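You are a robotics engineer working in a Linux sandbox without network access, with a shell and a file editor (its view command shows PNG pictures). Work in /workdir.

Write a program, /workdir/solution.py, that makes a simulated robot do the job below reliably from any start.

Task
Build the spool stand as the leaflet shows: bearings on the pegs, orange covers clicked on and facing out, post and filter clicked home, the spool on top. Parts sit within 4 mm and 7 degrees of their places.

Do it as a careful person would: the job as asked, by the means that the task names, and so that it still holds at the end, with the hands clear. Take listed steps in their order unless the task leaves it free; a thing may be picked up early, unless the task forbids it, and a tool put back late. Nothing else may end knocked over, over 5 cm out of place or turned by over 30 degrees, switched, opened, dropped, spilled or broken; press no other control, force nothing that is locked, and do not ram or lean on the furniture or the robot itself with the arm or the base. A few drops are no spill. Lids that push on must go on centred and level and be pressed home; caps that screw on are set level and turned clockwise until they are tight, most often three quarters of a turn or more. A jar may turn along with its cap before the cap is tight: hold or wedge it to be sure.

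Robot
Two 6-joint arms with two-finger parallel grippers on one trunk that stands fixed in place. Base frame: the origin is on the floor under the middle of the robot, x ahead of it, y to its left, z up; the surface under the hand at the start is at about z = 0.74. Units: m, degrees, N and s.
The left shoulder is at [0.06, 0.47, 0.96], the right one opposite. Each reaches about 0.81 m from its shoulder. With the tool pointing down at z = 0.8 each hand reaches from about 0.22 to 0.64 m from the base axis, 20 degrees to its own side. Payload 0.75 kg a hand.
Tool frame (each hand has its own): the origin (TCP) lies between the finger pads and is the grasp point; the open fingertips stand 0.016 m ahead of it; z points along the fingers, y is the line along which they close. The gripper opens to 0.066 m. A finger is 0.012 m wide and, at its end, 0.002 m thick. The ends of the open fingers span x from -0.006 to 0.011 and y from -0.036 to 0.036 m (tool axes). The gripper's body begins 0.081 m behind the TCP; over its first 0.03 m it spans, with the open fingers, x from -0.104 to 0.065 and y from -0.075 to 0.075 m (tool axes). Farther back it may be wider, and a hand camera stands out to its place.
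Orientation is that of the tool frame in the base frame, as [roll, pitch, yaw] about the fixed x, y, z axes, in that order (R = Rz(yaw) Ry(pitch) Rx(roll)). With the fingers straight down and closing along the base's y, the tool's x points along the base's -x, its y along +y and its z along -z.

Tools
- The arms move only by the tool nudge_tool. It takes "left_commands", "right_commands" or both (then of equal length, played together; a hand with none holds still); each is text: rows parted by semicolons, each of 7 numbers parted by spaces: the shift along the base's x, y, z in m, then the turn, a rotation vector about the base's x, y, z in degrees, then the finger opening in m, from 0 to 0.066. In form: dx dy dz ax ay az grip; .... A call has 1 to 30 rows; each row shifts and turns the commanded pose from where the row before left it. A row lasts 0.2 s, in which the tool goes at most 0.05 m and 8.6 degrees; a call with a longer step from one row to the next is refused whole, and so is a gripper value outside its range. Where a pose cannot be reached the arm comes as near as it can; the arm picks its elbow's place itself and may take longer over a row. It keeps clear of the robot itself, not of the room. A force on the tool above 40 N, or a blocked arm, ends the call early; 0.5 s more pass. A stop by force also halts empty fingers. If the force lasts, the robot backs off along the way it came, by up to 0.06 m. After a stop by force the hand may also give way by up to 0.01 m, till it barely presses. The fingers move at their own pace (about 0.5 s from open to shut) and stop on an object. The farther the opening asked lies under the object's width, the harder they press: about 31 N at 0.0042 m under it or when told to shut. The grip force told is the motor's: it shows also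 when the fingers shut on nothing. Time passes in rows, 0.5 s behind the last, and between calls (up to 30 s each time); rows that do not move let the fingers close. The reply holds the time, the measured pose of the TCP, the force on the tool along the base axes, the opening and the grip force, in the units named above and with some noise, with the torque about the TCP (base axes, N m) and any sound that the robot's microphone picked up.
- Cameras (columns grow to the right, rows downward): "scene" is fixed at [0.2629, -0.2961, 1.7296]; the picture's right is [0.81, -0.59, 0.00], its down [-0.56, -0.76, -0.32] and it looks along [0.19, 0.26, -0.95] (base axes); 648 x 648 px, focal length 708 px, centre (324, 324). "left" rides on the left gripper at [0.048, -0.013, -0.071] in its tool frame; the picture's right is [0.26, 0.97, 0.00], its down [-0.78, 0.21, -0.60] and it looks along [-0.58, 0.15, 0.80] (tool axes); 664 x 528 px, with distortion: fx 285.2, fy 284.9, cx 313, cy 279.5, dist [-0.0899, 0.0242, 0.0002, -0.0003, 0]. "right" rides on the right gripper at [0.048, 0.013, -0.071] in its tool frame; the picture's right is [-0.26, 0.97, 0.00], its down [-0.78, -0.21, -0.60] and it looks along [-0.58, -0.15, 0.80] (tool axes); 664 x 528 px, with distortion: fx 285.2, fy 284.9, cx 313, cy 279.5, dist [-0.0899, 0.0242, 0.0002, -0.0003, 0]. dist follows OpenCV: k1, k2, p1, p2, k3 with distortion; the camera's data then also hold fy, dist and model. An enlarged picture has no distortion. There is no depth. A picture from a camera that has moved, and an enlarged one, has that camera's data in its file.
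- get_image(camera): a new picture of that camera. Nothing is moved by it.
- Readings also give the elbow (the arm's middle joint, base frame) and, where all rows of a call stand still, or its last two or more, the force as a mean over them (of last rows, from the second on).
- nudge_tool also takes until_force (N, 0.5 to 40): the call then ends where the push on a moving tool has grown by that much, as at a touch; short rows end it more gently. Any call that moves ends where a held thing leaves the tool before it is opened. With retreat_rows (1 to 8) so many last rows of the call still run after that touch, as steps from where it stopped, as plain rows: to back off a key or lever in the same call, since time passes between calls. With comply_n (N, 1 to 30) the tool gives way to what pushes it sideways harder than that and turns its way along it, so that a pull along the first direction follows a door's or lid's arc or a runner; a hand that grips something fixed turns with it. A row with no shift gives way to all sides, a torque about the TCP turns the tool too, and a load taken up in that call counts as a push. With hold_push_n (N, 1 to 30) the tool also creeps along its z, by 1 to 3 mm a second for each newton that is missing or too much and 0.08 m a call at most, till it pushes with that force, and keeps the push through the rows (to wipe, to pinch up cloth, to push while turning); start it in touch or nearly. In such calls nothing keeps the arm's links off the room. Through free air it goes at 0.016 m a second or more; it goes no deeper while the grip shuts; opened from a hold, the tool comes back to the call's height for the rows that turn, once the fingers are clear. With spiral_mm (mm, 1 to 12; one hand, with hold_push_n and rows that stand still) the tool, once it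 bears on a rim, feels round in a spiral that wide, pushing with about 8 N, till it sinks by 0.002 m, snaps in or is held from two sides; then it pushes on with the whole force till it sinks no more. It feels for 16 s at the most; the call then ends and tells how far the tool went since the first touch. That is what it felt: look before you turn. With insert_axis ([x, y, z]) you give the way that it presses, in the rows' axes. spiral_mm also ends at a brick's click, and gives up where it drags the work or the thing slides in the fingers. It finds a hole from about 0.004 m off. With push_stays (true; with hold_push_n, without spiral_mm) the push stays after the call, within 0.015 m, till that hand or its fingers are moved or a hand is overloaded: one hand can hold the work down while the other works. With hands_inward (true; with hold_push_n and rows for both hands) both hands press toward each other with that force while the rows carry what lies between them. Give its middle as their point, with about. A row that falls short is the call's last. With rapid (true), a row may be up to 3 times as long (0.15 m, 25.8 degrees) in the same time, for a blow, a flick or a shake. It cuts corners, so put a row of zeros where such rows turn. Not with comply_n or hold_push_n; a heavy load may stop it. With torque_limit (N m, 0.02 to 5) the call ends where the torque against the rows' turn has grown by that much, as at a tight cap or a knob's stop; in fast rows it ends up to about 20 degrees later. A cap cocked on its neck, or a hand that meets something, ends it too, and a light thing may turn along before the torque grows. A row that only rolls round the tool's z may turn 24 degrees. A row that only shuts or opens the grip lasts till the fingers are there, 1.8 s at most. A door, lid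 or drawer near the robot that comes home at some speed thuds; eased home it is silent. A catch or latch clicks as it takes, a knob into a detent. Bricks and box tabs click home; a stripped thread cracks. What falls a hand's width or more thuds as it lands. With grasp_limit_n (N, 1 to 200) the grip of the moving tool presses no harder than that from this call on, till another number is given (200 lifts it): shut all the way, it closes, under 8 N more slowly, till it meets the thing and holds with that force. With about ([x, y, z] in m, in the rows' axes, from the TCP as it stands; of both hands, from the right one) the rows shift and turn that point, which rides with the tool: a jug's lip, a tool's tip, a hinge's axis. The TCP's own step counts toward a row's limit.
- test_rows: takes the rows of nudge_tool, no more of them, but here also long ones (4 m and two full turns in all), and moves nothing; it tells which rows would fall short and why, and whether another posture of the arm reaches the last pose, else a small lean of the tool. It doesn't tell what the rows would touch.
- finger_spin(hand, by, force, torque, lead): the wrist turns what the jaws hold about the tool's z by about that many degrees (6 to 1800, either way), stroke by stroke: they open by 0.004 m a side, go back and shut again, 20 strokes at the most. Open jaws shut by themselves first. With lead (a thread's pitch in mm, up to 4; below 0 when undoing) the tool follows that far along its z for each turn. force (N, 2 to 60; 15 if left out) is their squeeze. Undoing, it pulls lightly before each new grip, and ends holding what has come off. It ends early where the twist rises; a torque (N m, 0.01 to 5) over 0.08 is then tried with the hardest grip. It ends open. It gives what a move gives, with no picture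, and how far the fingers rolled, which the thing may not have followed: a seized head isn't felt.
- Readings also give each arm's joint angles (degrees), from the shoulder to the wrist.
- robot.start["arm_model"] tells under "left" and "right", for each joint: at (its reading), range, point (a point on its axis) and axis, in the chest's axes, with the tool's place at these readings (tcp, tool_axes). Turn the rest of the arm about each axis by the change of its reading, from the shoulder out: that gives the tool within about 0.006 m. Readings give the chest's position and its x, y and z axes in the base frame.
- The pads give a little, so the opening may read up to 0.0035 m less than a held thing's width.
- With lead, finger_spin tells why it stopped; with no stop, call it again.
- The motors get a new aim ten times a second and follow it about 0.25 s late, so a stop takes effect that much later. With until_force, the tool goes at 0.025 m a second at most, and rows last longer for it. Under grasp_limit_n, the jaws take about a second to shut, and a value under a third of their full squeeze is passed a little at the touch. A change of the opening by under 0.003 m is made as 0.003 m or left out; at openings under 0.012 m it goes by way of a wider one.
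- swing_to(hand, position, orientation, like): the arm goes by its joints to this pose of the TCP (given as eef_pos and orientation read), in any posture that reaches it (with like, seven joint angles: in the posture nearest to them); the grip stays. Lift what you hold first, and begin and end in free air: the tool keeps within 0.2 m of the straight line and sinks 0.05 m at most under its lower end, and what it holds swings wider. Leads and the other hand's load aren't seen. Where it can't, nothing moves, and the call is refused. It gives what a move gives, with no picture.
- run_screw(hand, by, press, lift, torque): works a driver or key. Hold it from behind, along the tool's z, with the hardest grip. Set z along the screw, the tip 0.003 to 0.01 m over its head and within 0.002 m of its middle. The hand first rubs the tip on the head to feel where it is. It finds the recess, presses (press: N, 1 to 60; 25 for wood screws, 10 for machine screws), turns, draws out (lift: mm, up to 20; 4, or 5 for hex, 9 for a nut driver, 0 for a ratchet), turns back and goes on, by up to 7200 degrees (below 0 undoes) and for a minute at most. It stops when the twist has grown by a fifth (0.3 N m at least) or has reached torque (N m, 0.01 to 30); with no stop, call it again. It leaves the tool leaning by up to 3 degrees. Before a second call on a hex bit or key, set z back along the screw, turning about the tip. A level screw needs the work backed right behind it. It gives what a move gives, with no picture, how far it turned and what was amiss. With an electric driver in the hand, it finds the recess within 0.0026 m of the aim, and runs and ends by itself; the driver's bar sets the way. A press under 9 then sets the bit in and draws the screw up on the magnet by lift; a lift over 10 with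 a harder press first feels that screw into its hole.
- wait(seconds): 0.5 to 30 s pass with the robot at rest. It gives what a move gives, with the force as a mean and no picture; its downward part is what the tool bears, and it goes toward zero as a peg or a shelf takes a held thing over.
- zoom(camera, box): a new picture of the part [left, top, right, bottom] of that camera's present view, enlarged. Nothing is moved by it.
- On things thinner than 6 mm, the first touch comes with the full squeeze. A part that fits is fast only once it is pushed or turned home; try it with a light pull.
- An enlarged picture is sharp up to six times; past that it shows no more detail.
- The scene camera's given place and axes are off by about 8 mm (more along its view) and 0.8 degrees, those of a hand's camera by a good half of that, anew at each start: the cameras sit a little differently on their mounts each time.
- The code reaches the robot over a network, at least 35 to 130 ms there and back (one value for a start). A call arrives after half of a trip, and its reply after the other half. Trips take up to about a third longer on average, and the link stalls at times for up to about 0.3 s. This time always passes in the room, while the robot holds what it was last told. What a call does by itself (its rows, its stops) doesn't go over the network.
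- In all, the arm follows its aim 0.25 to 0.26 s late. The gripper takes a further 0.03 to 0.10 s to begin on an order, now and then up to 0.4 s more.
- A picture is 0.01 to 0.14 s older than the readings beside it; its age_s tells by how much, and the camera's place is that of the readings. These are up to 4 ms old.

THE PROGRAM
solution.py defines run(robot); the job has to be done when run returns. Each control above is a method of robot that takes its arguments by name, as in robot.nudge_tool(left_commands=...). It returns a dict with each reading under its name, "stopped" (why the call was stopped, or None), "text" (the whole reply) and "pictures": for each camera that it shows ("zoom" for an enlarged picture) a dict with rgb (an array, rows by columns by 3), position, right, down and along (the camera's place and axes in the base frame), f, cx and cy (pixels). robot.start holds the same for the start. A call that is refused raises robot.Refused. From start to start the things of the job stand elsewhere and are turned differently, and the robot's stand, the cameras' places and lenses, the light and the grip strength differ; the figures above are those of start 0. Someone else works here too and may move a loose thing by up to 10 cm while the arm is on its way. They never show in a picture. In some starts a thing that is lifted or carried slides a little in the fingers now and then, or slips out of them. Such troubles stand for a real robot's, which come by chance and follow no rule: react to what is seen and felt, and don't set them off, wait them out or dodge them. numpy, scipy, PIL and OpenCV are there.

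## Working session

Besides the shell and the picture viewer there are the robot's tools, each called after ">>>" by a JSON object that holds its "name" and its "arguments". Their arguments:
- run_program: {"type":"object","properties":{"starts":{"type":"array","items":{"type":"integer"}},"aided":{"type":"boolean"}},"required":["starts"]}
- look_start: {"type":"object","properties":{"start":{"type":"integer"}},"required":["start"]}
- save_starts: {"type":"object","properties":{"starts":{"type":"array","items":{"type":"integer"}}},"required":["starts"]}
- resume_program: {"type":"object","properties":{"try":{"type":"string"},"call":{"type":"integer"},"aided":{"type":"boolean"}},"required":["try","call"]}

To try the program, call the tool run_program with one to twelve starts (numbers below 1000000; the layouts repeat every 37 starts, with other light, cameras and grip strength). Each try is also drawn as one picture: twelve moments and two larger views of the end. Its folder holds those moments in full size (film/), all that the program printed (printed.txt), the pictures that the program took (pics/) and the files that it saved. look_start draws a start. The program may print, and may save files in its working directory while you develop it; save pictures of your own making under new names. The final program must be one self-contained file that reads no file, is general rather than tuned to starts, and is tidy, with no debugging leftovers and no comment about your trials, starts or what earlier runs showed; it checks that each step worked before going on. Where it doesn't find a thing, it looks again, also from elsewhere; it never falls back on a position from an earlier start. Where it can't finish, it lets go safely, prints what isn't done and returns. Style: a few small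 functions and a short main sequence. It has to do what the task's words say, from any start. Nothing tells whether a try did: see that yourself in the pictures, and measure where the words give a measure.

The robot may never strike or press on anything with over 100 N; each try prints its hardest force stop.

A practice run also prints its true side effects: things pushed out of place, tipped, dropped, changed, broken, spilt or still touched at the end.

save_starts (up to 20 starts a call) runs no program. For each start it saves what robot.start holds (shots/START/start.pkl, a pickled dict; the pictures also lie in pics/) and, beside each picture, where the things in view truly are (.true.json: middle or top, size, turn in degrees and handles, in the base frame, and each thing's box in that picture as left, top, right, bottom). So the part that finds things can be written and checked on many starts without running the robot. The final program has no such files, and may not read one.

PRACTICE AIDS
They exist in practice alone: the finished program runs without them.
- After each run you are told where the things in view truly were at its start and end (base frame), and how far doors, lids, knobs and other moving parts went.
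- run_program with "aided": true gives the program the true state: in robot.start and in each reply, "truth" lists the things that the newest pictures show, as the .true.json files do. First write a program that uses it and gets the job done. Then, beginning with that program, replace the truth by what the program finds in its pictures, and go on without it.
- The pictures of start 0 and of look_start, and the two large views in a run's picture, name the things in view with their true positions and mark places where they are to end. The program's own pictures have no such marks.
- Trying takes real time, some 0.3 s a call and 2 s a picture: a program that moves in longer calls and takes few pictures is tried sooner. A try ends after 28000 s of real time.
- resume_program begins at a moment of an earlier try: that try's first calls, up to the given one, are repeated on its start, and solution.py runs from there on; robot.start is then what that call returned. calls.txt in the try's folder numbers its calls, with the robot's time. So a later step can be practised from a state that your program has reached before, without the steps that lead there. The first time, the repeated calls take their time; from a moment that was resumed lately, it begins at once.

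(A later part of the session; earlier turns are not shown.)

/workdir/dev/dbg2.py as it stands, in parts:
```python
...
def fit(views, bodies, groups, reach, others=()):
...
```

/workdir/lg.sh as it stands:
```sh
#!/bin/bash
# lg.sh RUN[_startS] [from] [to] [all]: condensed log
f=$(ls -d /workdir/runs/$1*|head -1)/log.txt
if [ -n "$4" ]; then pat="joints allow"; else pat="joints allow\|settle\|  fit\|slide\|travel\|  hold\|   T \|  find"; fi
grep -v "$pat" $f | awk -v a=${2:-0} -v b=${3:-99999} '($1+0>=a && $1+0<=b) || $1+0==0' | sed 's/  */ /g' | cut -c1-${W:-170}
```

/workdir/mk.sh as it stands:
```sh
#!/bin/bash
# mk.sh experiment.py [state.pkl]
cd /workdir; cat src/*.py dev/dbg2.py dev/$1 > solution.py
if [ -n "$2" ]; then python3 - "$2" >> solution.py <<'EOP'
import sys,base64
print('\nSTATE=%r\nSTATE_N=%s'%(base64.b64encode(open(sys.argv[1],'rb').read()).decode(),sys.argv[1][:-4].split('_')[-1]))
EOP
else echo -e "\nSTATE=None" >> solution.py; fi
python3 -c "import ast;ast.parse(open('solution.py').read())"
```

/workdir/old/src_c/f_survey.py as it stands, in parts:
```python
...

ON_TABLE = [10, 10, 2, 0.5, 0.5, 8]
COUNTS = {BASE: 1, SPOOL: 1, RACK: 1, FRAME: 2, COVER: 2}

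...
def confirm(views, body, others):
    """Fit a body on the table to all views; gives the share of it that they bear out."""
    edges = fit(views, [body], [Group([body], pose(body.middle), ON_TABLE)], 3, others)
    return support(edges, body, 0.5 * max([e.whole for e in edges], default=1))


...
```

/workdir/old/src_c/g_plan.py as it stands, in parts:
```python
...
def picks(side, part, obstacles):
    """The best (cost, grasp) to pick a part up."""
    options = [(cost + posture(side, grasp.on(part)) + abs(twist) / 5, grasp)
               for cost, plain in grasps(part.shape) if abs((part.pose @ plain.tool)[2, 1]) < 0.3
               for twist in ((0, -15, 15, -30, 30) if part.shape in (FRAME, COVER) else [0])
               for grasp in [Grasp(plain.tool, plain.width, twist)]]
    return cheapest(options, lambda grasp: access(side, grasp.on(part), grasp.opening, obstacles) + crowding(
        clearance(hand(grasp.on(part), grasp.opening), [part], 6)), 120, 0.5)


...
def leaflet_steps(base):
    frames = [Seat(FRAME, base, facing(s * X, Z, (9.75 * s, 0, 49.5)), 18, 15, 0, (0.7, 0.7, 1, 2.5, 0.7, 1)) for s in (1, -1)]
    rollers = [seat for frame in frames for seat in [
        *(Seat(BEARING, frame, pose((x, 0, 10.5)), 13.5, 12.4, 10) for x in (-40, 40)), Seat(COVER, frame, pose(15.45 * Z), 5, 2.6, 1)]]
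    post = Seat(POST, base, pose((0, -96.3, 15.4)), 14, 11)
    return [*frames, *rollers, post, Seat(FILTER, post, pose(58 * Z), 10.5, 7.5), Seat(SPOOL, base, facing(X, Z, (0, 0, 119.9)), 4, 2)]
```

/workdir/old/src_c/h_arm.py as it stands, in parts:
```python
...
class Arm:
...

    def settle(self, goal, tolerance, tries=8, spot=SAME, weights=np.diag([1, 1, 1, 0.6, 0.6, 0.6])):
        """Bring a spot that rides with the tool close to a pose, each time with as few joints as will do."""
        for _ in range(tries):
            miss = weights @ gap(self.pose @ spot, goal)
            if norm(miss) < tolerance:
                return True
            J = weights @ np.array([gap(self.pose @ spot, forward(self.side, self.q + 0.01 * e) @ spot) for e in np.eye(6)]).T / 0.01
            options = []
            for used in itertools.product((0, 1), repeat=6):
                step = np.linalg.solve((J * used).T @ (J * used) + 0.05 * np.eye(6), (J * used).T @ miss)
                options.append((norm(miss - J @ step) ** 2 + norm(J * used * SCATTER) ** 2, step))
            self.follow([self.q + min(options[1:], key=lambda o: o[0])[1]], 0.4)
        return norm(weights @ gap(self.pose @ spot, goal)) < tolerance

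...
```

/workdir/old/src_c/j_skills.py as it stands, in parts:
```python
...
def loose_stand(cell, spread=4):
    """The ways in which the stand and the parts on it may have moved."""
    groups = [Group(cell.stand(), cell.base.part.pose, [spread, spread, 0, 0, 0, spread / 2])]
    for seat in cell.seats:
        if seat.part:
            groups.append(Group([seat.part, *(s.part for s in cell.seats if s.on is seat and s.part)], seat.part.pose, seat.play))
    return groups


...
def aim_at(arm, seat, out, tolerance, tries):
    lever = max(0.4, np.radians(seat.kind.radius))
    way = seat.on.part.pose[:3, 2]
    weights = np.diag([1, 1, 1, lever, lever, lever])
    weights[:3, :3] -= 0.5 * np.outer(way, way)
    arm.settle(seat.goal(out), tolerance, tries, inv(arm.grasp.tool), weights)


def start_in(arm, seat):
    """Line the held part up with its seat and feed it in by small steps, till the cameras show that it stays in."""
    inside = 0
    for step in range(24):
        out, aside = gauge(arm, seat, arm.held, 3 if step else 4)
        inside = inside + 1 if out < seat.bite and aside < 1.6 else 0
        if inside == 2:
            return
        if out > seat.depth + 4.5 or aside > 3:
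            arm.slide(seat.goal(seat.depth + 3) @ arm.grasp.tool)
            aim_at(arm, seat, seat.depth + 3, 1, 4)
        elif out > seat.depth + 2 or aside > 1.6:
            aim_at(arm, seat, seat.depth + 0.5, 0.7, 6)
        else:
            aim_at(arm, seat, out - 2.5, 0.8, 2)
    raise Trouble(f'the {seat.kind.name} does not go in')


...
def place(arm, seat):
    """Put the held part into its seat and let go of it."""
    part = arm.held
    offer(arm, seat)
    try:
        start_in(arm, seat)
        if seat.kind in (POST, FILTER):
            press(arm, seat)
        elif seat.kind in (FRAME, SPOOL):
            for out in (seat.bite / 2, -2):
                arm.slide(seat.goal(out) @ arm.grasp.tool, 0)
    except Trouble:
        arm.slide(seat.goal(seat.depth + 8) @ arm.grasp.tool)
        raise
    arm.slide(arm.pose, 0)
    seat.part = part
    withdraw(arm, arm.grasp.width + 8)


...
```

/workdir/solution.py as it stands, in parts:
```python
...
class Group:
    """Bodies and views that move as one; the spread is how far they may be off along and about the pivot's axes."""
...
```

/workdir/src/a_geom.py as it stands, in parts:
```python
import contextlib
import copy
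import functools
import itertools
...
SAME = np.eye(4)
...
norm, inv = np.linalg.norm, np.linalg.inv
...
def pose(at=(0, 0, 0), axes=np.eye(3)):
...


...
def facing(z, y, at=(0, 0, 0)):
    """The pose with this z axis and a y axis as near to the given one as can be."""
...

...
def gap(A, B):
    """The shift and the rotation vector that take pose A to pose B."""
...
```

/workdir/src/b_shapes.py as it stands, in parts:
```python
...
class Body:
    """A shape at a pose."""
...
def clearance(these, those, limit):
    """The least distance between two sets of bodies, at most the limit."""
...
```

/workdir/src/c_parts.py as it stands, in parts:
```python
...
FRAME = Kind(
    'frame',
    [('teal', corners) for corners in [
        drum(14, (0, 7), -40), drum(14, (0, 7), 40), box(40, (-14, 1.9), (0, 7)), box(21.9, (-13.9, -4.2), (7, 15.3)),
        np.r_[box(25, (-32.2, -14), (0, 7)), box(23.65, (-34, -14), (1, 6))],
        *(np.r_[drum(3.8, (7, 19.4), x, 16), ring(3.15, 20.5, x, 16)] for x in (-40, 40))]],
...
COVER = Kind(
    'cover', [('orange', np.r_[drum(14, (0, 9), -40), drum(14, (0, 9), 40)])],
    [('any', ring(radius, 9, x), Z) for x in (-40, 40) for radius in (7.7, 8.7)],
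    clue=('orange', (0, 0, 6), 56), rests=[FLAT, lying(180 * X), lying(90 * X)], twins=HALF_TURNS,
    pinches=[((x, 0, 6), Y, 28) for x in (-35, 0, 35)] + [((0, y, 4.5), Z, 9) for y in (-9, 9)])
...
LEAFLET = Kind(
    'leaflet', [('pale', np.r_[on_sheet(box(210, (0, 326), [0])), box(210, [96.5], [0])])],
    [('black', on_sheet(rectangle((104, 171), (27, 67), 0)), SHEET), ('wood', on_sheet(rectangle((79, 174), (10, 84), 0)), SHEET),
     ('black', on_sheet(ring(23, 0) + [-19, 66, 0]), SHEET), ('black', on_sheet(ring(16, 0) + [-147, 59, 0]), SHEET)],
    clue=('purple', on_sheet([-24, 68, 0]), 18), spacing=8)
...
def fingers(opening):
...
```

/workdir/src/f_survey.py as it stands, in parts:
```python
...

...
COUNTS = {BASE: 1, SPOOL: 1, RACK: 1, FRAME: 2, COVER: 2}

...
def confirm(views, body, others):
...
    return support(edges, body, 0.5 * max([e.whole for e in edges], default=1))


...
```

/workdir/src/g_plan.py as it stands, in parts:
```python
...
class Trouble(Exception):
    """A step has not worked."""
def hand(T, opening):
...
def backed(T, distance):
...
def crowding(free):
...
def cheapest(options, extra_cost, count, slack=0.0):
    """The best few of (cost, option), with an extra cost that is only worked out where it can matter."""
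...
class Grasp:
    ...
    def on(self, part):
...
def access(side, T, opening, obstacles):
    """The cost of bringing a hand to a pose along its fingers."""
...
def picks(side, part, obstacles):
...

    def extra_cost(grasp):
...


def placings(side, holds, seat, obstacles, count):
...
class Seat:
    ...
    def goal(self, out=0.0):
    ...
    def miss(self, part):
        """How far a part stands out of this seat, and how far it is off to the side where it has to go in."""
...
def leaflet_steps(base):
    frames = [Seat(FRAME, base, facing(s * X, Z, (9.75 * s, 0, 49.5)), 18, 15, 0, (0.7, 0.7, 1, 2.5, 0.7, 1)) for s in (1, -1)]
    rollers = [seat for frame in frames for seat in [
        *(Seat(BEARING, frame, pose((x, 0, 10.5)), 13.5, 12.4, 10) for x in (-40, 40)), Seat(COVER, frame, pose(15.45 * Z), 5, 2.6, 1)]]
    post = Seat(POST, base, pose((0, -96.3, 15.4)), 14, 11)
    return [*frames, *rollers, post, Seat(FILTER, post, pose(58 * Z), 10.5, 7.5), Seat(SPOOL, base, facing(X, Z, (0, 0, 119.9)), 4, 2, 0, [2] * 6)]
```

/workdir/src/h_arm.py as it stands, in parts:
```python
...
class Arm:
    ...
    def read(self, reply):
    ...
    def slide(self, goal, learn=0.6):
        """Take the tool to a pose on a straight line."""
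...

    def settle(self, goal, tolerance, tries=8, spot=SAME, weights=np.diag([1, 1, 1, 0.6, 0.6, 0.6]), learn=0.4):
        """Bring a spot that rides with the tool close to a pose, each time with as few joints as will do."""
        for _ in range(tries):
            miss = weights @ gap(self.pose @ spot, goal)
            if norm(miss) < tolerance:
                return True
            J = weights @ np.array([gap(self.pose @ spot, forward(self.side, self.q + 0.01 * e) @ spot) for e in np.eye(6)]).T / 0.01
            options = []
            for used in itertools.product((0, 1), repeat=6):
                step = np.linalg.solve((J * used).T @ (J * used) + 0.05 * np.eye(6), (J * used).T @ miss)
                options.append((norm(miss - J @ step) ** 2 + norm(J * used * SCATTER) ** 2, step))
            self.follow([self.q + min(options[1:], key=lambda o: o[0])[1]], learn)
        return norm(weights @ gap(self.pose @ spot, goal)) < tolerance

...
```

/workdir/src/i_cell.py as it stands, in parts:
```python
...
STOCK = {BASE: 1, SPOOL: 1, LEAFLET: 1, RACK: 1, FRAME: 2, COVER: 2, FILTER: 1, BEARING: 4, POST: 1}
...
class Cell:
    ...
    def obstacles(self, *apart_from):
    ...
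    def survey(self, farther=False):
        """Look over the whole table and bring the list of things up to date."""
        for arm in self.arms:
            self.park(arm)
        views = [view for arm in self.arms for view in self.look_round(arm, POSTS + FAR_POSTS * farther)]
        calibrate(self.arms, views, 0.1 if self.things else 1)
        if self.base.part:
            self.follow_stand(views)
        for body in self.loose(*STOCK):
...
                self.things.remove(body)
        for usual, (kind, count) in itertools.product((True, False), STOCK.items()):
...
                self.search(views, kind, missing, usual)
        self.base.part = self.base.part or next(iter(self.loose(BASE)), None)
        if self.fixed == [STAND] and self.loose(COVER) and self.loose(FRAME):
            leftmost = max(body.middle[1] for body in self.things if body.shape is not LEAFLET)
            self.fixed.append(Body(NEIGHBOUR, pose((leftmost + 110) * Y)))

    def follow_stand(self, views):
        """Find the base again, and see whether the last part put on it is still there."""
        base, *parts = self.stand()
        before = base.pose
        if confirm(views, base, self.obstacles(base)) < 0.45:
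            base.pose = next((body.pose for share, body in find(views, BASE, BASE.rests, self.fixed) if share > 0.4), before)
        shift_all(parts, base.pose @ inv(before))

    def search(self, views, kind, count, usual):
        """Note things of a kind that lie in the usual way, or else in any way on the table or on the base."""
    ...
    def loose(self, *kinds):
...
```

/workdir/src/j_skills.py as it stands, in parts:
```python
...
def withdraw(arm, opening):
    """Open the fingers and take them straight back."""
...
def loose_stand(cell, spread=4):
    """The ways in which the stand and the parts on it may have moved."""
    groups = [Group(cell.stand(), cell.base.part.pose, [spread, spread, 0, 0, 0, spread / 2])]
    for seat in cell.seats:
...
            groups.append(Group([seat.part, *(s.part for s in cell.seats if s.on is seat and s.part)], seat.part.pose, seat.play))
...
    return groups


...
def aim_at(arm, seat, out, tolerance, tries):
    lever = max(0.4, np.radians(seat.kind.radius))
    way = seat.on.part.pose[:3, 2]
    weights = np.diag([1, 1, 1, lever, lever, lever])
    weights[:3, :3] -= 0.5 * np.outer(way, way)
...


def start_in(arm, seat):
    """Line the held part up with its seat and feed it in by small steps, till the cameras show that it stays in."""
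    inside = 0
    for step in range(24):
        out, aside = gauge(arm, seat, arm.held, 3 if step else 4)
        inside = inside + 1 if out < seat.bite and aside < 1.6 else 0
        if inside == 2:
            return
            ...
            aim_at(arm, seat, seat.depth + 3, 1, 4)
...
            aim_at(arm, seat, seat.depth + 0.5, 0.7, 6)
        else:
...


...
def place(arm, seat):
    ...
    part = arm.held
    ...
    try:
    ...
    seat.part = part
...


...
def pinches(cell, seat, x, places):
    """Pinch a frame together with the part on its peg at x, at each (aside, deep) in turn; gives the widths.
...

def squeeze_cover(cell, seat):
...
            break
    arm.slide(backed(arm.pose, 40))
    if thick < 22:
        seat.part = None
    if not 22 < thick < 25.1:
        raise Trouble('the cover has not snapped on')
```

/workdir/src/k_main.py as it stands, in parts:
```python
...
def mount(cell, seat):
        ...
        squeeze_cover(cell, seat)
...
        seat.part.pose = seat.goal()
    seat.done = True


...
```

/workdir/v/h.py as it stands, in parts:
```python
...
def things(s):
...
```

View /workdir/v/a.png

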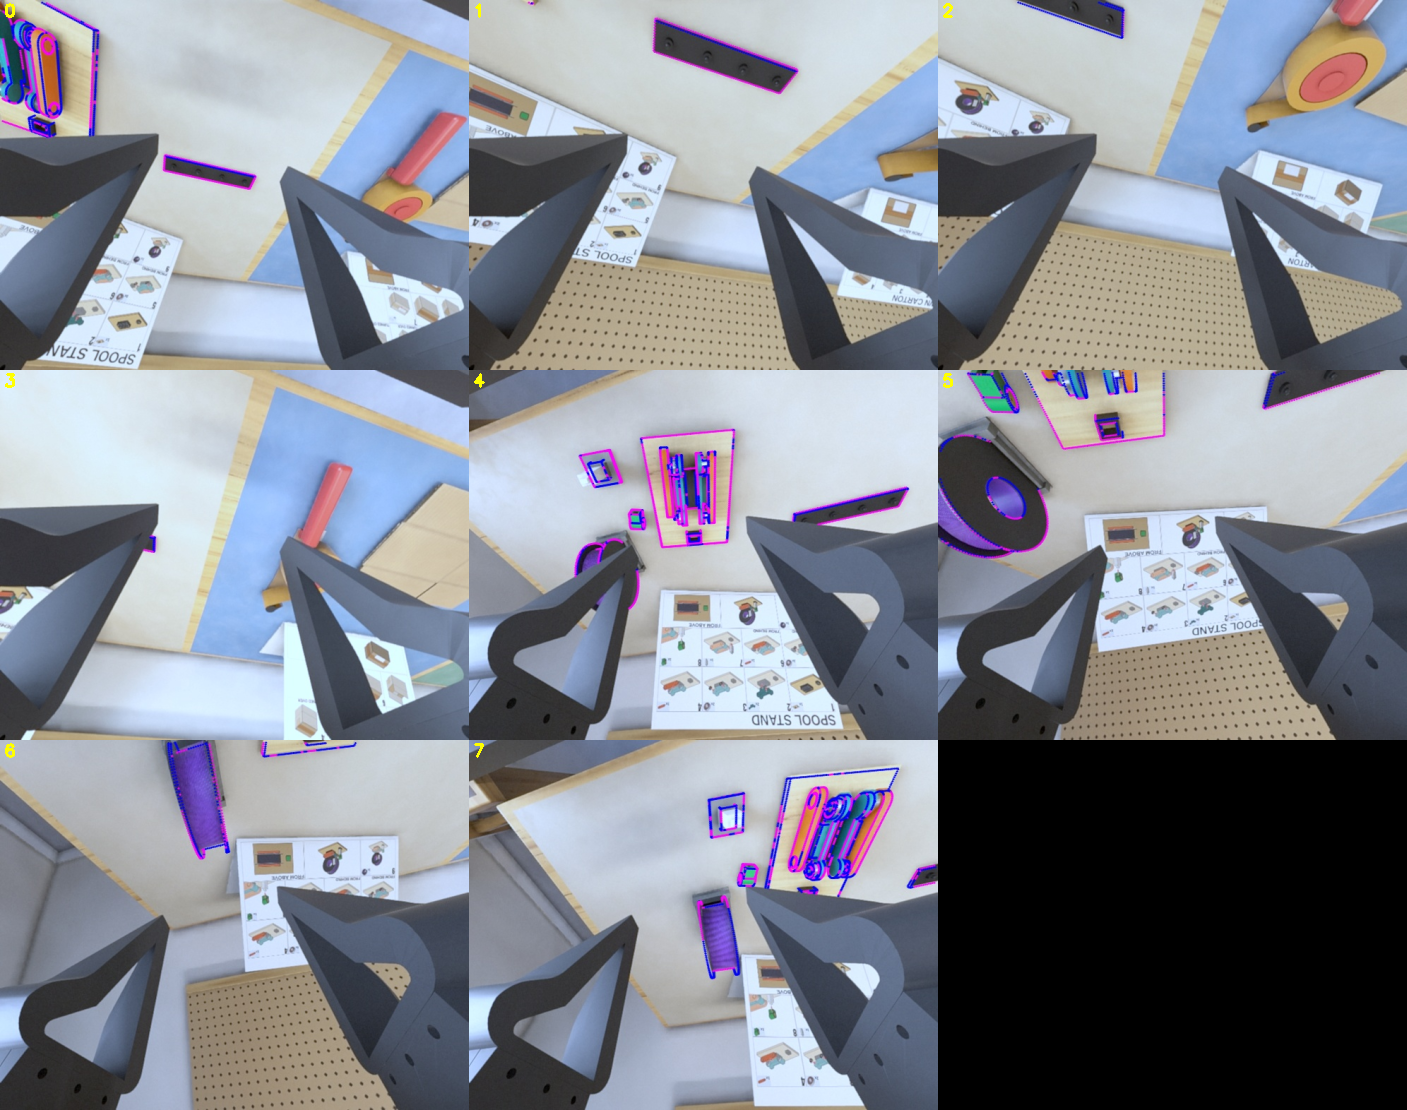

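```bash
cd /workdir && mkdir -p old/src_c && cp src/*.py old/src_c/ && python3 - <<'EOF'
import re
def sub(f, a, b):
    s = open(f).read(); assert s.count(a) == 1, (f, a, s.count(a)); open(f, 'w').write(s.replace(a, b))
sub('src/a_geom.py', 'import contextlib\n', 'import contextlib\nimport copy\n')
# survey
sub('src/f_survey.py', 'ON_TABLE = [10, 10, 2, 0.5, 0.5, 8]\n', 'ON_TABLE = [10, 10, 0.3, 0.1, 0.1, 8]\n')
sub('src/f_survey.py', '''    """Fit a body on the table to all views; gives the share of it that they bear out."""
    edges = fit(views, [body], [Group([body], pose(body.middle), ON_TABLE)], 3, others)
''', '''    """Fit a body on the table to all views, each of which may be a little off; gives the share of it that they bear out."""
    views = [copy.copy(view) for view in views]
    groups = [Group([view], pose(body.middle), [1, 1, 1, 0.3, 0.3, 0.3]) for view in views]
    edges = fit(views, [body], [Group([body], pose(body.middle), ON_TABLE), *groups], 4, others)
''')
# picks
sub('src/g_plan.py', '''    return cheapest(options, lambda grasp: access(side, grasp.on(part), grasp.opening, obstacles) + crowding(
        clearance(hand(grasp.on(part), grasp.opening), [part], 6)), 120, 0.5)
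''', '''
    def extra_cost(grasp):
        T = grasp.on(part)
        closing = [Body(fingers(round(width)), T) for width in np.arange(grasp.width, grasp.opening, 8)]
        return (access(side, T, grasp.opening, obstacles) + crowding(clearance(hand(T, grasp.opening), [part], 6))
                + (np.inf if clearance(closing, obstacles, 1) < 0.5 else 0))
    return cheapest(options, extra_cost, 120, 0.5)
''')
sub('src/g_plan.py', "facing(X, Z, (0, 0, 119.9)), 4, 2)]", "facing(X, Z, (0, 0, 119.9)), 4, 2, 0, [2] * 6)]")
# arm
sub('src/h_arm.py', "spot=SAME, weights=np.diag([1, 1, 1, 0.6, 0.6, 0.6])):", "spot=SAME, weights=np.diag([1, 1, 1, 0.6, 0.6, 0.6]), learn=0.4):")
sub('src/h_arm.py', "key=lambda o: o[0])[1]], 0.4)", "key=lambda o: o[0])[1]], learn)")
# skills
sub('src/j_skills.py', '''        if seat.part:
            groups.append(Group([seat.part, *(s.part for s in cell.seats if s.on is seat and s.part)], seat.part.pose, seat.play))
    return groups
''', '''        if seat.part and (seat.kind is FRAME or not seat.done):
            groups.append(Group([seat.part, *(s.part for s in cell.seats if s.on is seat and s.part)], seat.part.pose, seat.play))
            if seat.done:
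                groups[-1].total = gap(SAME, inv(seat.goal()) @ seat.part.pose)
    return groups
''')
sub('src/j_skills.py', '''    arm.settle(seat.goal(out), tolerance, tries, inv(arm.grasp.tool), weights)
''', '''    lifted = max(0, seat.on.miss(seat.on.part)[0] - 0.7) if seat.on.kind is FRAME else 0
    arm.settle(pose(-lifted * Z) @ seat.goal(out), tolerance, tries, inv(arm.grasp.tool), weights, 0.4 if out > seat.depth else 0.1)
''')
sub('src/j_skills.py', "        elif out > seat.depth + 2 or aside > 1.6:\n", "        elif aside > (1.0 if out > seat.depth + 2 else 1.6):\n")
sub('src/j_skills.py', "withdraw(arm, arm.grasp.width + 8)", "withdraw(arm, arm.grasp.width + (13 if seat.kind is COVER else 8))")
s = open('src/j_skills.py').read()
s = s[:s.index('def squeeze_cover')] + '''def squeeze_cover(cell, seat):
    """Pinch a cover midway between its pegs till it snaps on."""
    snaps = cell.snaps
    for arm, thick in pinches(cell, seat, 0, [(0, 4), (0, 2), (0, 7), (12, 4), (-12, 4)]):
        if thick < 24.6 or cell.snaps > snaps:
            break
    arm.slide(backed(arm.pose, 40))
    if thick < 22:
        seat.part = None
    if not 22 < thick < 25.1:
        raise Trouble('the cover has not snapped on')
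'''
open('src/j_skills.py', 'w').write(s)
sub('src/k_main.py', "    seat.done = True\n", "    if seat.kind is not FRAME:\n        seat.part.pose = seat.goal()\n    seat.done = True\n")
sub('src/i_cell.py', '''        for body in self.loose(*STOCK):
            if confirm(views, body, self.obstacles(body)) < 0.45:
                self.things.remove(body)
        for usual, (kind, count) in itertools.product((True, False), STOCK.items()):
            if missing := count - sum(body.shape is kind for body in self.things):
                self.search(views, kind, missing, usual)
''', '''        for body in self.loose(*STOCK):
            if body.shape is not LEAFLET and confirm(views, body, self.obstacles(body)) < 0.45:
                self.things.remove(body)
        for usual, (kind, count) in itertools.product((True, False), STOCK.items()):
            missing = count - sum(body.shape is kind for body in self.things)
            if missing and (usual or kind.pinches):
                self.search(views, kind, missing, usual)
''')
EOF
export OMP_NUM_THREADS=1 OPENBLAS_NUM_THREADS=1; python3 v/resur.py 025 0 > /tmp/o.txt 2>&1; cat /tmp/o.txt | cut -c1-200; ./lg.sh 025 700 900 | cut -c1-150 | head -70
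```

```text
   0    10 offsets [-0.7  0.  -0.5  0.9 -0.2  1.5] [-2.2 -0.1 -0.3  4.1  0.4  1.9]
   0    11 confirm base 0.52 [ 392.6 -139.6  758.6]
   0    11 confirm spool 0.58 [ 475.1 -327.6  819.2]
   0    11 confirm rack 0.84 [498.5 148.8 746.6]
   0    11 confirm cover 0.31 [ 366.8 -169.7  789.9]
   0    11 confirm filter 0.52 [ 405.4 -254.4  750.9]
   0    11 confirm post 0.33 [ 308.8 -273.   778.5]
   0    12   find cover 1 0.21[ 215. -659.  744.]
   0    17   find post in its holder 1 0.60[ 306. -275.  777.] 0.20[ 366. -234.  777.]
   0    21   find cover 6 0.64[ 356. -171.  769.] 0.27[ 215. -659.  744.] 0.26[ 216. -646.  759.] 0.21[ 380. -101.  769.]
   0    21 SURVEY base[ 393. -140.  759.] spoo[ 475. -328.  819.] choc[ 476. -328.  750.] leaf[ 774. -110.  875.] rack[498. 149. 747.] filt[ 405. -254.  751.] hold[ 306. -275.  750.] post[ 306. -275. 
 700 17 MISS [-0.2 -0. 12.2 2.2 -0.3 1. ] tilt 92 90
 702 17 grip right 30 29.7 F [-6.6 -4.2 -2. ]
 705 18 MISS [-0.2 -0.1 12.2 2.6 -0.1 0.9] tilt 95 92
 713 20 grip right 0 19.6 F [3.9 4.3 6.4]
 714 20 grip right 33.599999999999994 33.5 F [0.3 1.3 3.5]
 722 21 grip right 0 17.2 F [-7. -7.2 1.4]
 723 21 grip right 31.2 31.2 F [-6. -6.6 2.1]
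 728 21 grip right 0 15.4 F [-3.6 -3.4 3.6]
 729 21 grip right 29.4 29.4 F [2.2 2. 3.7]
 735 22 grip right 0 14.3 F [ 4. 6.1 -2. ]
 736 22 grip right 28.3 28.3 F [-4. -3.3 -1.5]
 741 23 grip right 0 13.8 F [0.4 0.8 4.1]
 742 23 grip right 27.799999999999997 27.6 F [-0.5 -2.1 3.5]
 744 23 DONE 6 bearing
 744 26 route cover 5.5 -1 at [-38.6 0. 21. ] z [-0. 0. -1.] y [-0. -1. 0.] w 28 tw 0 => at [-3.6 22. 4.5] z [-0. -1. 0.] y [0. 0. 1.] w 9 tw 0
 754 26 grip left 0 27.1 F [-1.6 0.1 0.1]
 757 27 route cover 4.2 -1 at [-38.3 0.1 20.7] z [ 0. -0. -1.] y [-0. -1. 0.] w 28 tw 0 => at [ 3.6 22. 4.5] z [-0. -1. 0.] y [ 0. 0. -1.] w 9 tw 0
 773 29 grip right 0 7.8 F [-2.8 -2.4 0.4]
 774 29 grip left 40 40.1 F [-10.4 7.5 0.8]
 777 30 route cover 0.7 1 at [ 2.9 21.6 4.5] z [-0. -1. -0.] y [-0. 0. -1.] w 9 tw 0 => None
 785 34 MISS [-2.7 -2.9 10.9 -7. -3. 0. ] tilt 85 92
 788 36 MISS [ 0.3 1.7 7. -0.1 0.4 0.2] tilt 92 92
 795 38 MISS [ 0.2 4.6 5. -1.3 0.5 0.2] tilt 92 93
 801 40 MISS [ 0.9 -0.3 7.6 1.4 -0.4 -0.3] tilt 93 91
 809 42 MISS [-0.2 -0.6 7. 1.2 -0.1 0. ] tilt 92 91
 817 44 MISS [-0.2 -0.4 7.1 0.7 -0.1 0.1] tilt 92 91
 825 45 MISS [-0.2 -0.4 7. 0.8 -0.1 0.1] tilt 92 91
 833 47 MISS [-0.2 -0.5 7. 1.1 -0.1 0.1] tilt 92 91
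 837 49 MISS [-0.4 -0.3 6. 0.9 -0.1 0. ] tilt 92 91
 841 51 MISS [ 0.6 -0.3 4.9 1.2 0.1 0.4] tilt 93 91
 845 52 MISS [ 0. -0.4 2.8 2.6 0.6 0.6] tilt 94 91
 849 54 MISS [ 0. -0.6 1.9 -1.3 0.3 0.5] tilt 89 91
 853 56 MISS [ 0.3 -0.2 1.8 -0.6 0.1 0. ] tilt 91 91
 855 56 grip right 17 16.8 F [ 1.3 -0.3 -1. ]
 858 58 MISS [ 0.1 -0.8 1.9 -0.2 0.1 0.1] tilt 94 94
 869 60 grip right 0 23.4 F [ 0.2 0. -1.3]
 870 60 grip right 37.400000000000006 37.4 F [ 0. 0.8 -1.1]
 879 61 grip right 0 19.5 F [4. 3.3 4.8]
 880 61 grip right 33.5 33.5 F [-2.7 -2.7 2.4]
 882 61 TROUBLE the cover has not snapped on < squeeze_cover < mount
 883 61 grip left 66 66.0 F [ 8. -2.9 4.2]
 884 61 grip left 66 66.0 F [ 7.2 -2.7 4.2]
 886 61 grip right 33.5 33.5 F [ 0.3 0.7 -6.8]
 887 61 grip right 33.5 33.5 F [ 0.7 0.4 -6.9]
```

```bash
cd /workdir && sed -i 's/self.obstacles(body)) < 0.45/self.obstacles(body)) < 0.4/; s/self.obstacles(base)) < 0.45/self.obstacles(base)) < 0.4/' src/i_cell.py && ./mk.sh e0.py runs/025_start11/state_held7_777.pkl
```

```text
(no output)
```

>>> {"name": "resume_program", "arguments": {"try": "025_start11", "call": 777, "aided": true}}

```text
start 11: the program ran to its end; ended at 2005 s after 332 calls; force stops 4, the hardest at 56 N; side effects: none; picture: runs/026_start11/film.png
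truly, at the start (base frame, m): stand base middle [0.383, -0.115, 0.756], turned 89.0 degrees; roller frame middle [0.536, 0.338, 0.75], turned 112.0 degrees; ball bearing middle [0.49, 0.225, 0.755], turned -90.0 degrees; ball bearing middle [0.49, 0.173, 0.755], turned -90.0 degrees; roller frame middle [0.552, 0.086, 0.75], turned 94.0 degrees; ball bearing middle [0.49, 0.121, 0.755], turned -90.0 degrees; ball bearing middle [0.49, 0.069, 0.755], turned -90.0 degrees; small spool middle [0.47, -0.326, 0.817], turned -1.0 degrees; frame cover middle [0.392, 0.089, 0.744], turned 51.0 degrees; frame cover middle [0.302, 0.197, 0.744], turned 150.0 degrees; guide post middle [0.301, -0.276, 0.78], turned -96.0 degrees; dust filter middle [0.399, -0.254, 0.751], turned -16.0 degrees; post holder middle [0.301, -0.276, 0.749], turned -96.0 degrees; bearing rack middle [0.49, 0.147, 0.748], turned -90.0 degrees; spool chock middle [0.47, -0.326, 0.75], turned -91.0 degrees
truly, at the end (base frame, m): stand base middle [0.386, -0.138, 0.756], turned 80.0 degrees; roller frame middle [0.36, -0.154, 0.779], turned -10.0 degrees; ball bearing middle [0.328, -0.105, 0.789], turned 170.0 degrees; ball bearing middle [0.32, -0.149, 0.789], turned -16.0 degrees; roller frame middle [0.367, -0.114, 0.779], turned 170.0 degrees; ball bearing middle [0.399, -0.163, 0.789], turned -7.0 degrees; ball bearing middle [0.406, -0.12, 0.789], turned -23.0 degrees; small spool middle [0.47, -0.326, 0.817], turned -1.0 degrees; frame cover middle [0.369, -0.103, 0.788], turned 170.0 degrees; frame cover middle [0.358, -0.164, 0.788], turned -10.0 degrees; guide post middle [0.3, -0.27, 0.78], turned -93.0 degrees; dust filter middle [0.399, -0.254, 0.751], turned -16.0 degrees; post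 holder middle [0.301, -0.271, 0.749], turned -96.0 degrees; red tape gun middle [0.414, 0.549, 0.769], turned 10.0 degrees; spool chock middle [0.47, -0.326, 0.75], turned -91.0 degrees; bearing rack middle [0.489, 0.147, 0.748], turned -90.0 degrees
truly, parts that move: brown carton right wall turns from 90 (shut) to 0 (open) degrees: 2 at the start, 2 to 2 on the way, 2 at the end; brown carton back top flap turns from 90 (shut) to 0 (open) degrees: 0 at the start, 0 to 0 on the way, 0 at the end; brown carton right top flap turns from 90 (shut) to 0 (open) degrees: -0 at the start, -0 to -0 on the way, -0 at the end
Trying again: the post is not where it was.
Trying again: the right arm was stopped: stopped in row 4 (right hand): the force on the tool passed its limit at 56 N (the readings are from after the stop); the commanded pose is now the measured one.
Trying again: the right arm was stopped: stopped in row 4 (right hand): the force on the tool passed its limit at 46 N (the readings are from after the stop); the commanded pose is now the measured one.
Trying again: the post is not where it was.
Trying again: the right arm was stopped: stopped in row 4 (right hand): the force on the tool passed its limit at 50 N (the readings are from after the stop); the commanded pose is now the measured one.
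Trying again: the post is not where it was.
Trying again: the right arm was stopped: stopped in row 4 (right hand): the force on the tool passed its limit at 48 N (the readings are from after the stop); the commanded pose is now the measured one.
Trying again: the post is not where it was.
Not done: post, filter, spool.
```

```bash
cd /workdir; ./lg.sh 026 | cut -c1-170 | head -120
```

```text
 777 0 route cover 0.7 1 at [ 2.9 21.6 4.5] z [-0. -1. -0.] y [-0. 0. -1.] w 9 tw 0 => None
 785 3 MISS [-0.7 1. 10.4 -1.9 0.5 0.5] tilt 91 93
 789 5 MISS [-0.5 -0.6 9.2 -0.5 -0.2 -0. ] tilt 93 93
 793 6 MISS [ 0.4 -0.6 6.6 0.1 -0.1 0.2] tilt 93 93
 797 7 MISS [ 0.2 -0.4 4.3 0.5 0.3 0.3] tilt 94 93
 801 9 MISS [ 0.1 -0.2 2.6 0.9 0. 0.3] tilt 94 93
 805 10 MISS [ 0.1 -0.1 2.5 0.6 -0.1 0.3] tilt 94 93
 809 11 MISS [ 0.1 -0.1 2.2 1. -0.3 0.3] tilt 94 93
 811 11 grip right 22 21.8 F [-3.8 -4.9 -2.4]
 814 13 MISS [ 0.1 -0.3 2.8 -1.8 -0.3 0.3] tilt 91 93
 823 14 > heard: snap
 823 14 grip right 0 23.4 F [1.8 1.8 4.7]
 824 14 grip right 37.400000000000006 37.4 F [-2.2 -2.8 2.9]
 826 14 DONE 7 cover
 826 16 route post 1.1 1 at [-3.6 0. 60. ] z [ 0. 0. -1.] y [ 0. -1. 0.] w 16 tw 0 => None
 828 16 TROUBLE the post is not where it was < take < pick
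 829 16 grip left 66 66.0 F [ 6.6 -2.9 3.7]
 830 16 grip left 66 66.0 F [ 8.1 -3.2 2.4]
 832 16 grip right 28 28.4 F [ 8.7 7.8 -3.8]
 833 16 grip right 28 28.4 F [ 8.4 6.9 -3.7]
 854 33 offsets [-0.6 -0. -0.6 1. -0.3 1.5] [-2.2 -0.1 -0.2 4. 0.4 1.9]
 854 40 SURVEY base[ 392. -140. 758.] spoo[ 474. -329. 819.] choc[ 476. -328. 750.] leaf[ 774. -110. 875.] rack[498. 147. 746.] filt[ 405. -257. 751.] hold[ 305. -278. 74
 854 41 route post 1.1 1 at [ 3.6 -0. 60. ] z [-0. 0. -1.] y [0. 1. 0.] w 16 tw 0 => None
 862 41 > stops so far: 1, the hardest at 56 N
 862 41 > stopped in row 4 (right hand): the force on the tool passed its limit at 56 N (the readings are from after the stop); the commanded pose is now the measured one
 862 41 TROUBLE the right arm was stopped: stopped in row 4 (right hand): the force on the tool passed its limit at 56 N (the readings are from after the stop); the comma
 863 41 > stops so far: 1, the hardest at 56 N
 863 41 grip left 66 66.0 F [ 2.7 -0.5 2.6]
 864 41 > stops so far: 1, the hardest at 56 N
 864 41 grip left 66 66.0 F [ 2.9 -0.3 2.9]
 865 41 > stops so far: 1, the hardest at 56 N
 866 41 > stops so far: 1, the hardest at 56 N
 866 41 grip right 28 28.1 F [-4.2 -3.6 3.3]
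 867 41 > stops so far: 1, the hardest at 56 N
 867 41 grip right 28 28.1 F [-4.1 -4. 2.2]
 868 41 > stops so far: 1, the hardest at 56 N
 869 41 > stops so far: 1, the hardest at 56 N
 870 41 > stops so far: 1, the hardest at 56 N
 871 41 > stops so far: 1, the hardest at 56 N
 873 41 > stops so far: 1, the hardest at 56 N
 875 41 > stops so far: 1, the hardest at 56 N
 877 41 > stops so far: 1, the hardest at 56 N
 879 41 > stops so far: 1, the hardest at 56 N
 881 42 > stops so far: 1, the hardest at 56 N
 883 42 > stops so far: 1, the hardest at 56 N
 885 42 > stops so far: 1, the hardest at 56 N
 887 42 > stops so far: 1, the hardest at 56 N
 888 42 > stops so far: 1, the hardest at 56 N
 890 42 > stops so far: 1, the hardest at 56 N
 892 42 > stops so far: 1, the hardest at 56 N
 894 42 > stops so far: 1, the hardest at 56 N
 896 42 > stops so far: 1, the hardest at 56 N
 898 42 > stops so far: 1, the hardest at 56 N
 900 42 > stops so far: 1, the hardest at 56 N
 902 42 > stops so far: 1, the hardest at 56 N
 904 42 > stops so far: 1, the hardest at 56 N
 904 68 offsets [-0.6 -0. -0.6 1. -0.3 1.3] [-2.2 -0.1 -0.2 4. 0.4 2.1]
 904 82 SURVEY base[ 393. -139. 758.] spoo[ 474. -329. 818.] choc[ 476. -328. 750.] leaf[ 774. -110. 875.] rack[499. 147. 746.] filt[ 405. -256. 751.] hold[ 306. -275. 75
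 904 83 route post 1.1 1 at [ 3.6 -0. 60. ] z [-0. 0. -1.] y [0. 1. 0.] w 16 tw 0 => None
 905 83 > stops so far: 1, the hardest at 56 N
 907 83 > stops so far: 1, the hardest at 56 N
 909 83 > stops so far: 2, the hardest at 56 N
 909 83 > stopped in row 4 (right hand): the force on the tool passed its limit at 46 N (the readings are from after the stop); the commanded pose is now the measured one
 909 83 TROUBLE the right arm was stopped: stopped in row 4 (right hand): the force on the tool passed its limit at 46 N (the readings are from after the stop); the comma
 910 83 > stops so far: 2, the hardest at 56 N
 910 83 grip left 66 66.0 F [ 0.8 -1.3 1.6]
 911 83 > stops so far: 2, the hardest at 56 N
 911 83 grip left 66 66.0 F [ 2.1 -1.4 1.5]
 912 83 > stops so far: 2, the hardest at 56 N
 913 83 > stops so far: 2, the hardest at 56 N
 913 83 grip right 28 28.1 F [-2. -1.6 2.4]
 914 83 > stops so far: 2, the hardest at 56 N
 914 83 grip right 28 28.1 F [-1.5 -3.4 3. ]
 915 83 > stops so far: 2, the hardest at 56 N
 916 83 > stops so far: 2, the hardest at 56 N
 917 83 > stops so far: 2, the hardest at 56 N
 918 83 > stops so far: 2, the hardest at 56 N
 920 83 > stops so far: 2, the hardest at 56 N
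 922 83 > stops so far: 2, the hardest at 56 N
 924 83 > stops so far: 2, the hardest at 56 N
 926 83 > stops so far: 2, the hardest at 56 N
 927 83 > stops so far: 2, the hardest at 56 N
 929 83 > stops so far: 2, the hardest at 56 N
 931 84 > stops so far: 2, the hardest at 56 N
 933 84 > stops so far: 2, the hardest at 56 N
 935 84 > stops so far: 2, the hardest at 56 N
 935 95 offsets [-0.6 -0. -0.6 1. -0.3 1.4] [-2.2 -0.1 -0.2 4. 0.4 2.1]
 935 101 SURVEY base[ 392. -140. 758.] spoo[ 474. -329. 818.] choc[ 476. -328. 750.] leaf[ 774. -110. 875.] rack[498. 146. 746.] filt[ 405. -256. 750.] hold[ 304. -276. 7
 935 101 route post 1.1 1 at [ 3.6 -0. 60. ] z [-0. 0. -1.] y [0. 1. 0.] w 16 tw 0 => None
 936 102 > stops so far: 2, the hardest at 56 N
 938 102 > stops so far: 2, the hardest at 56 N
 939 102 > stops so far: 2, the hardest at 56 N
 940 102 > stops so far: 2, the hardest at 56 N
 941 102 > stops so far: 2, the hardest at 56 N
 942 102 TROUBLE the post is not where it was < take < pick
 943 102 > stops so far: 2, the hardest at 56 N
 943 102 grip left 66 66.0 F [ 1.5 -1.4 -6.2]
 944 102 > stops so far: 2, the hardest at 56 N
 944 102 grip left 66 66.0 F [ 0.7 0.5 -6.5]
 945 102 > stops so far: 2, the hardest at 56 N
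 946 102 > stops so far: 2, the hardest at 56 N
 946 102 grip right 28 28.1 F [-5.5 -9.3 24.4]
 947 102 > stops so far: 2, the hardest at 56 N
 947 102 grip right 28 28.1 F [-4.6 -9.2 24.8]
 948 102 > stops so far: 2, the hardest at 56 N
 949 102 > stops so far: 2, the hardest at 56 N
 950 102 > stops so far: 2, the hardest at 56 N
 951 102 > stops so far: 2, the hardest at 56 N
 953 102 > stops so far: 2, the hardest at 56 N
 955 102 > stops so far: 2, the hardest at 56 N
 957 102 > stops so far: 2, the hardest at 56 N
 959 102 > stops so far: 2, the hardest at 56 N
 961 102 > stops so far: 2, the hardest at 56 N
 963 102 > stops so far: 2, the hardest at 56 N
 965 102 > stops so far: 2, the hardest at 56 N
 967 103 > stops so far: 2, the hardest at 56 N
 968 103 > stops so far: 2, the hardest at 56 N
 970 103 > stops so far: 2, the hardest at 56 N
 972 103 > stops so far: 2, the hardest at 56 N
 974 103 > stops so far: 2, the hardest at 56 N
```

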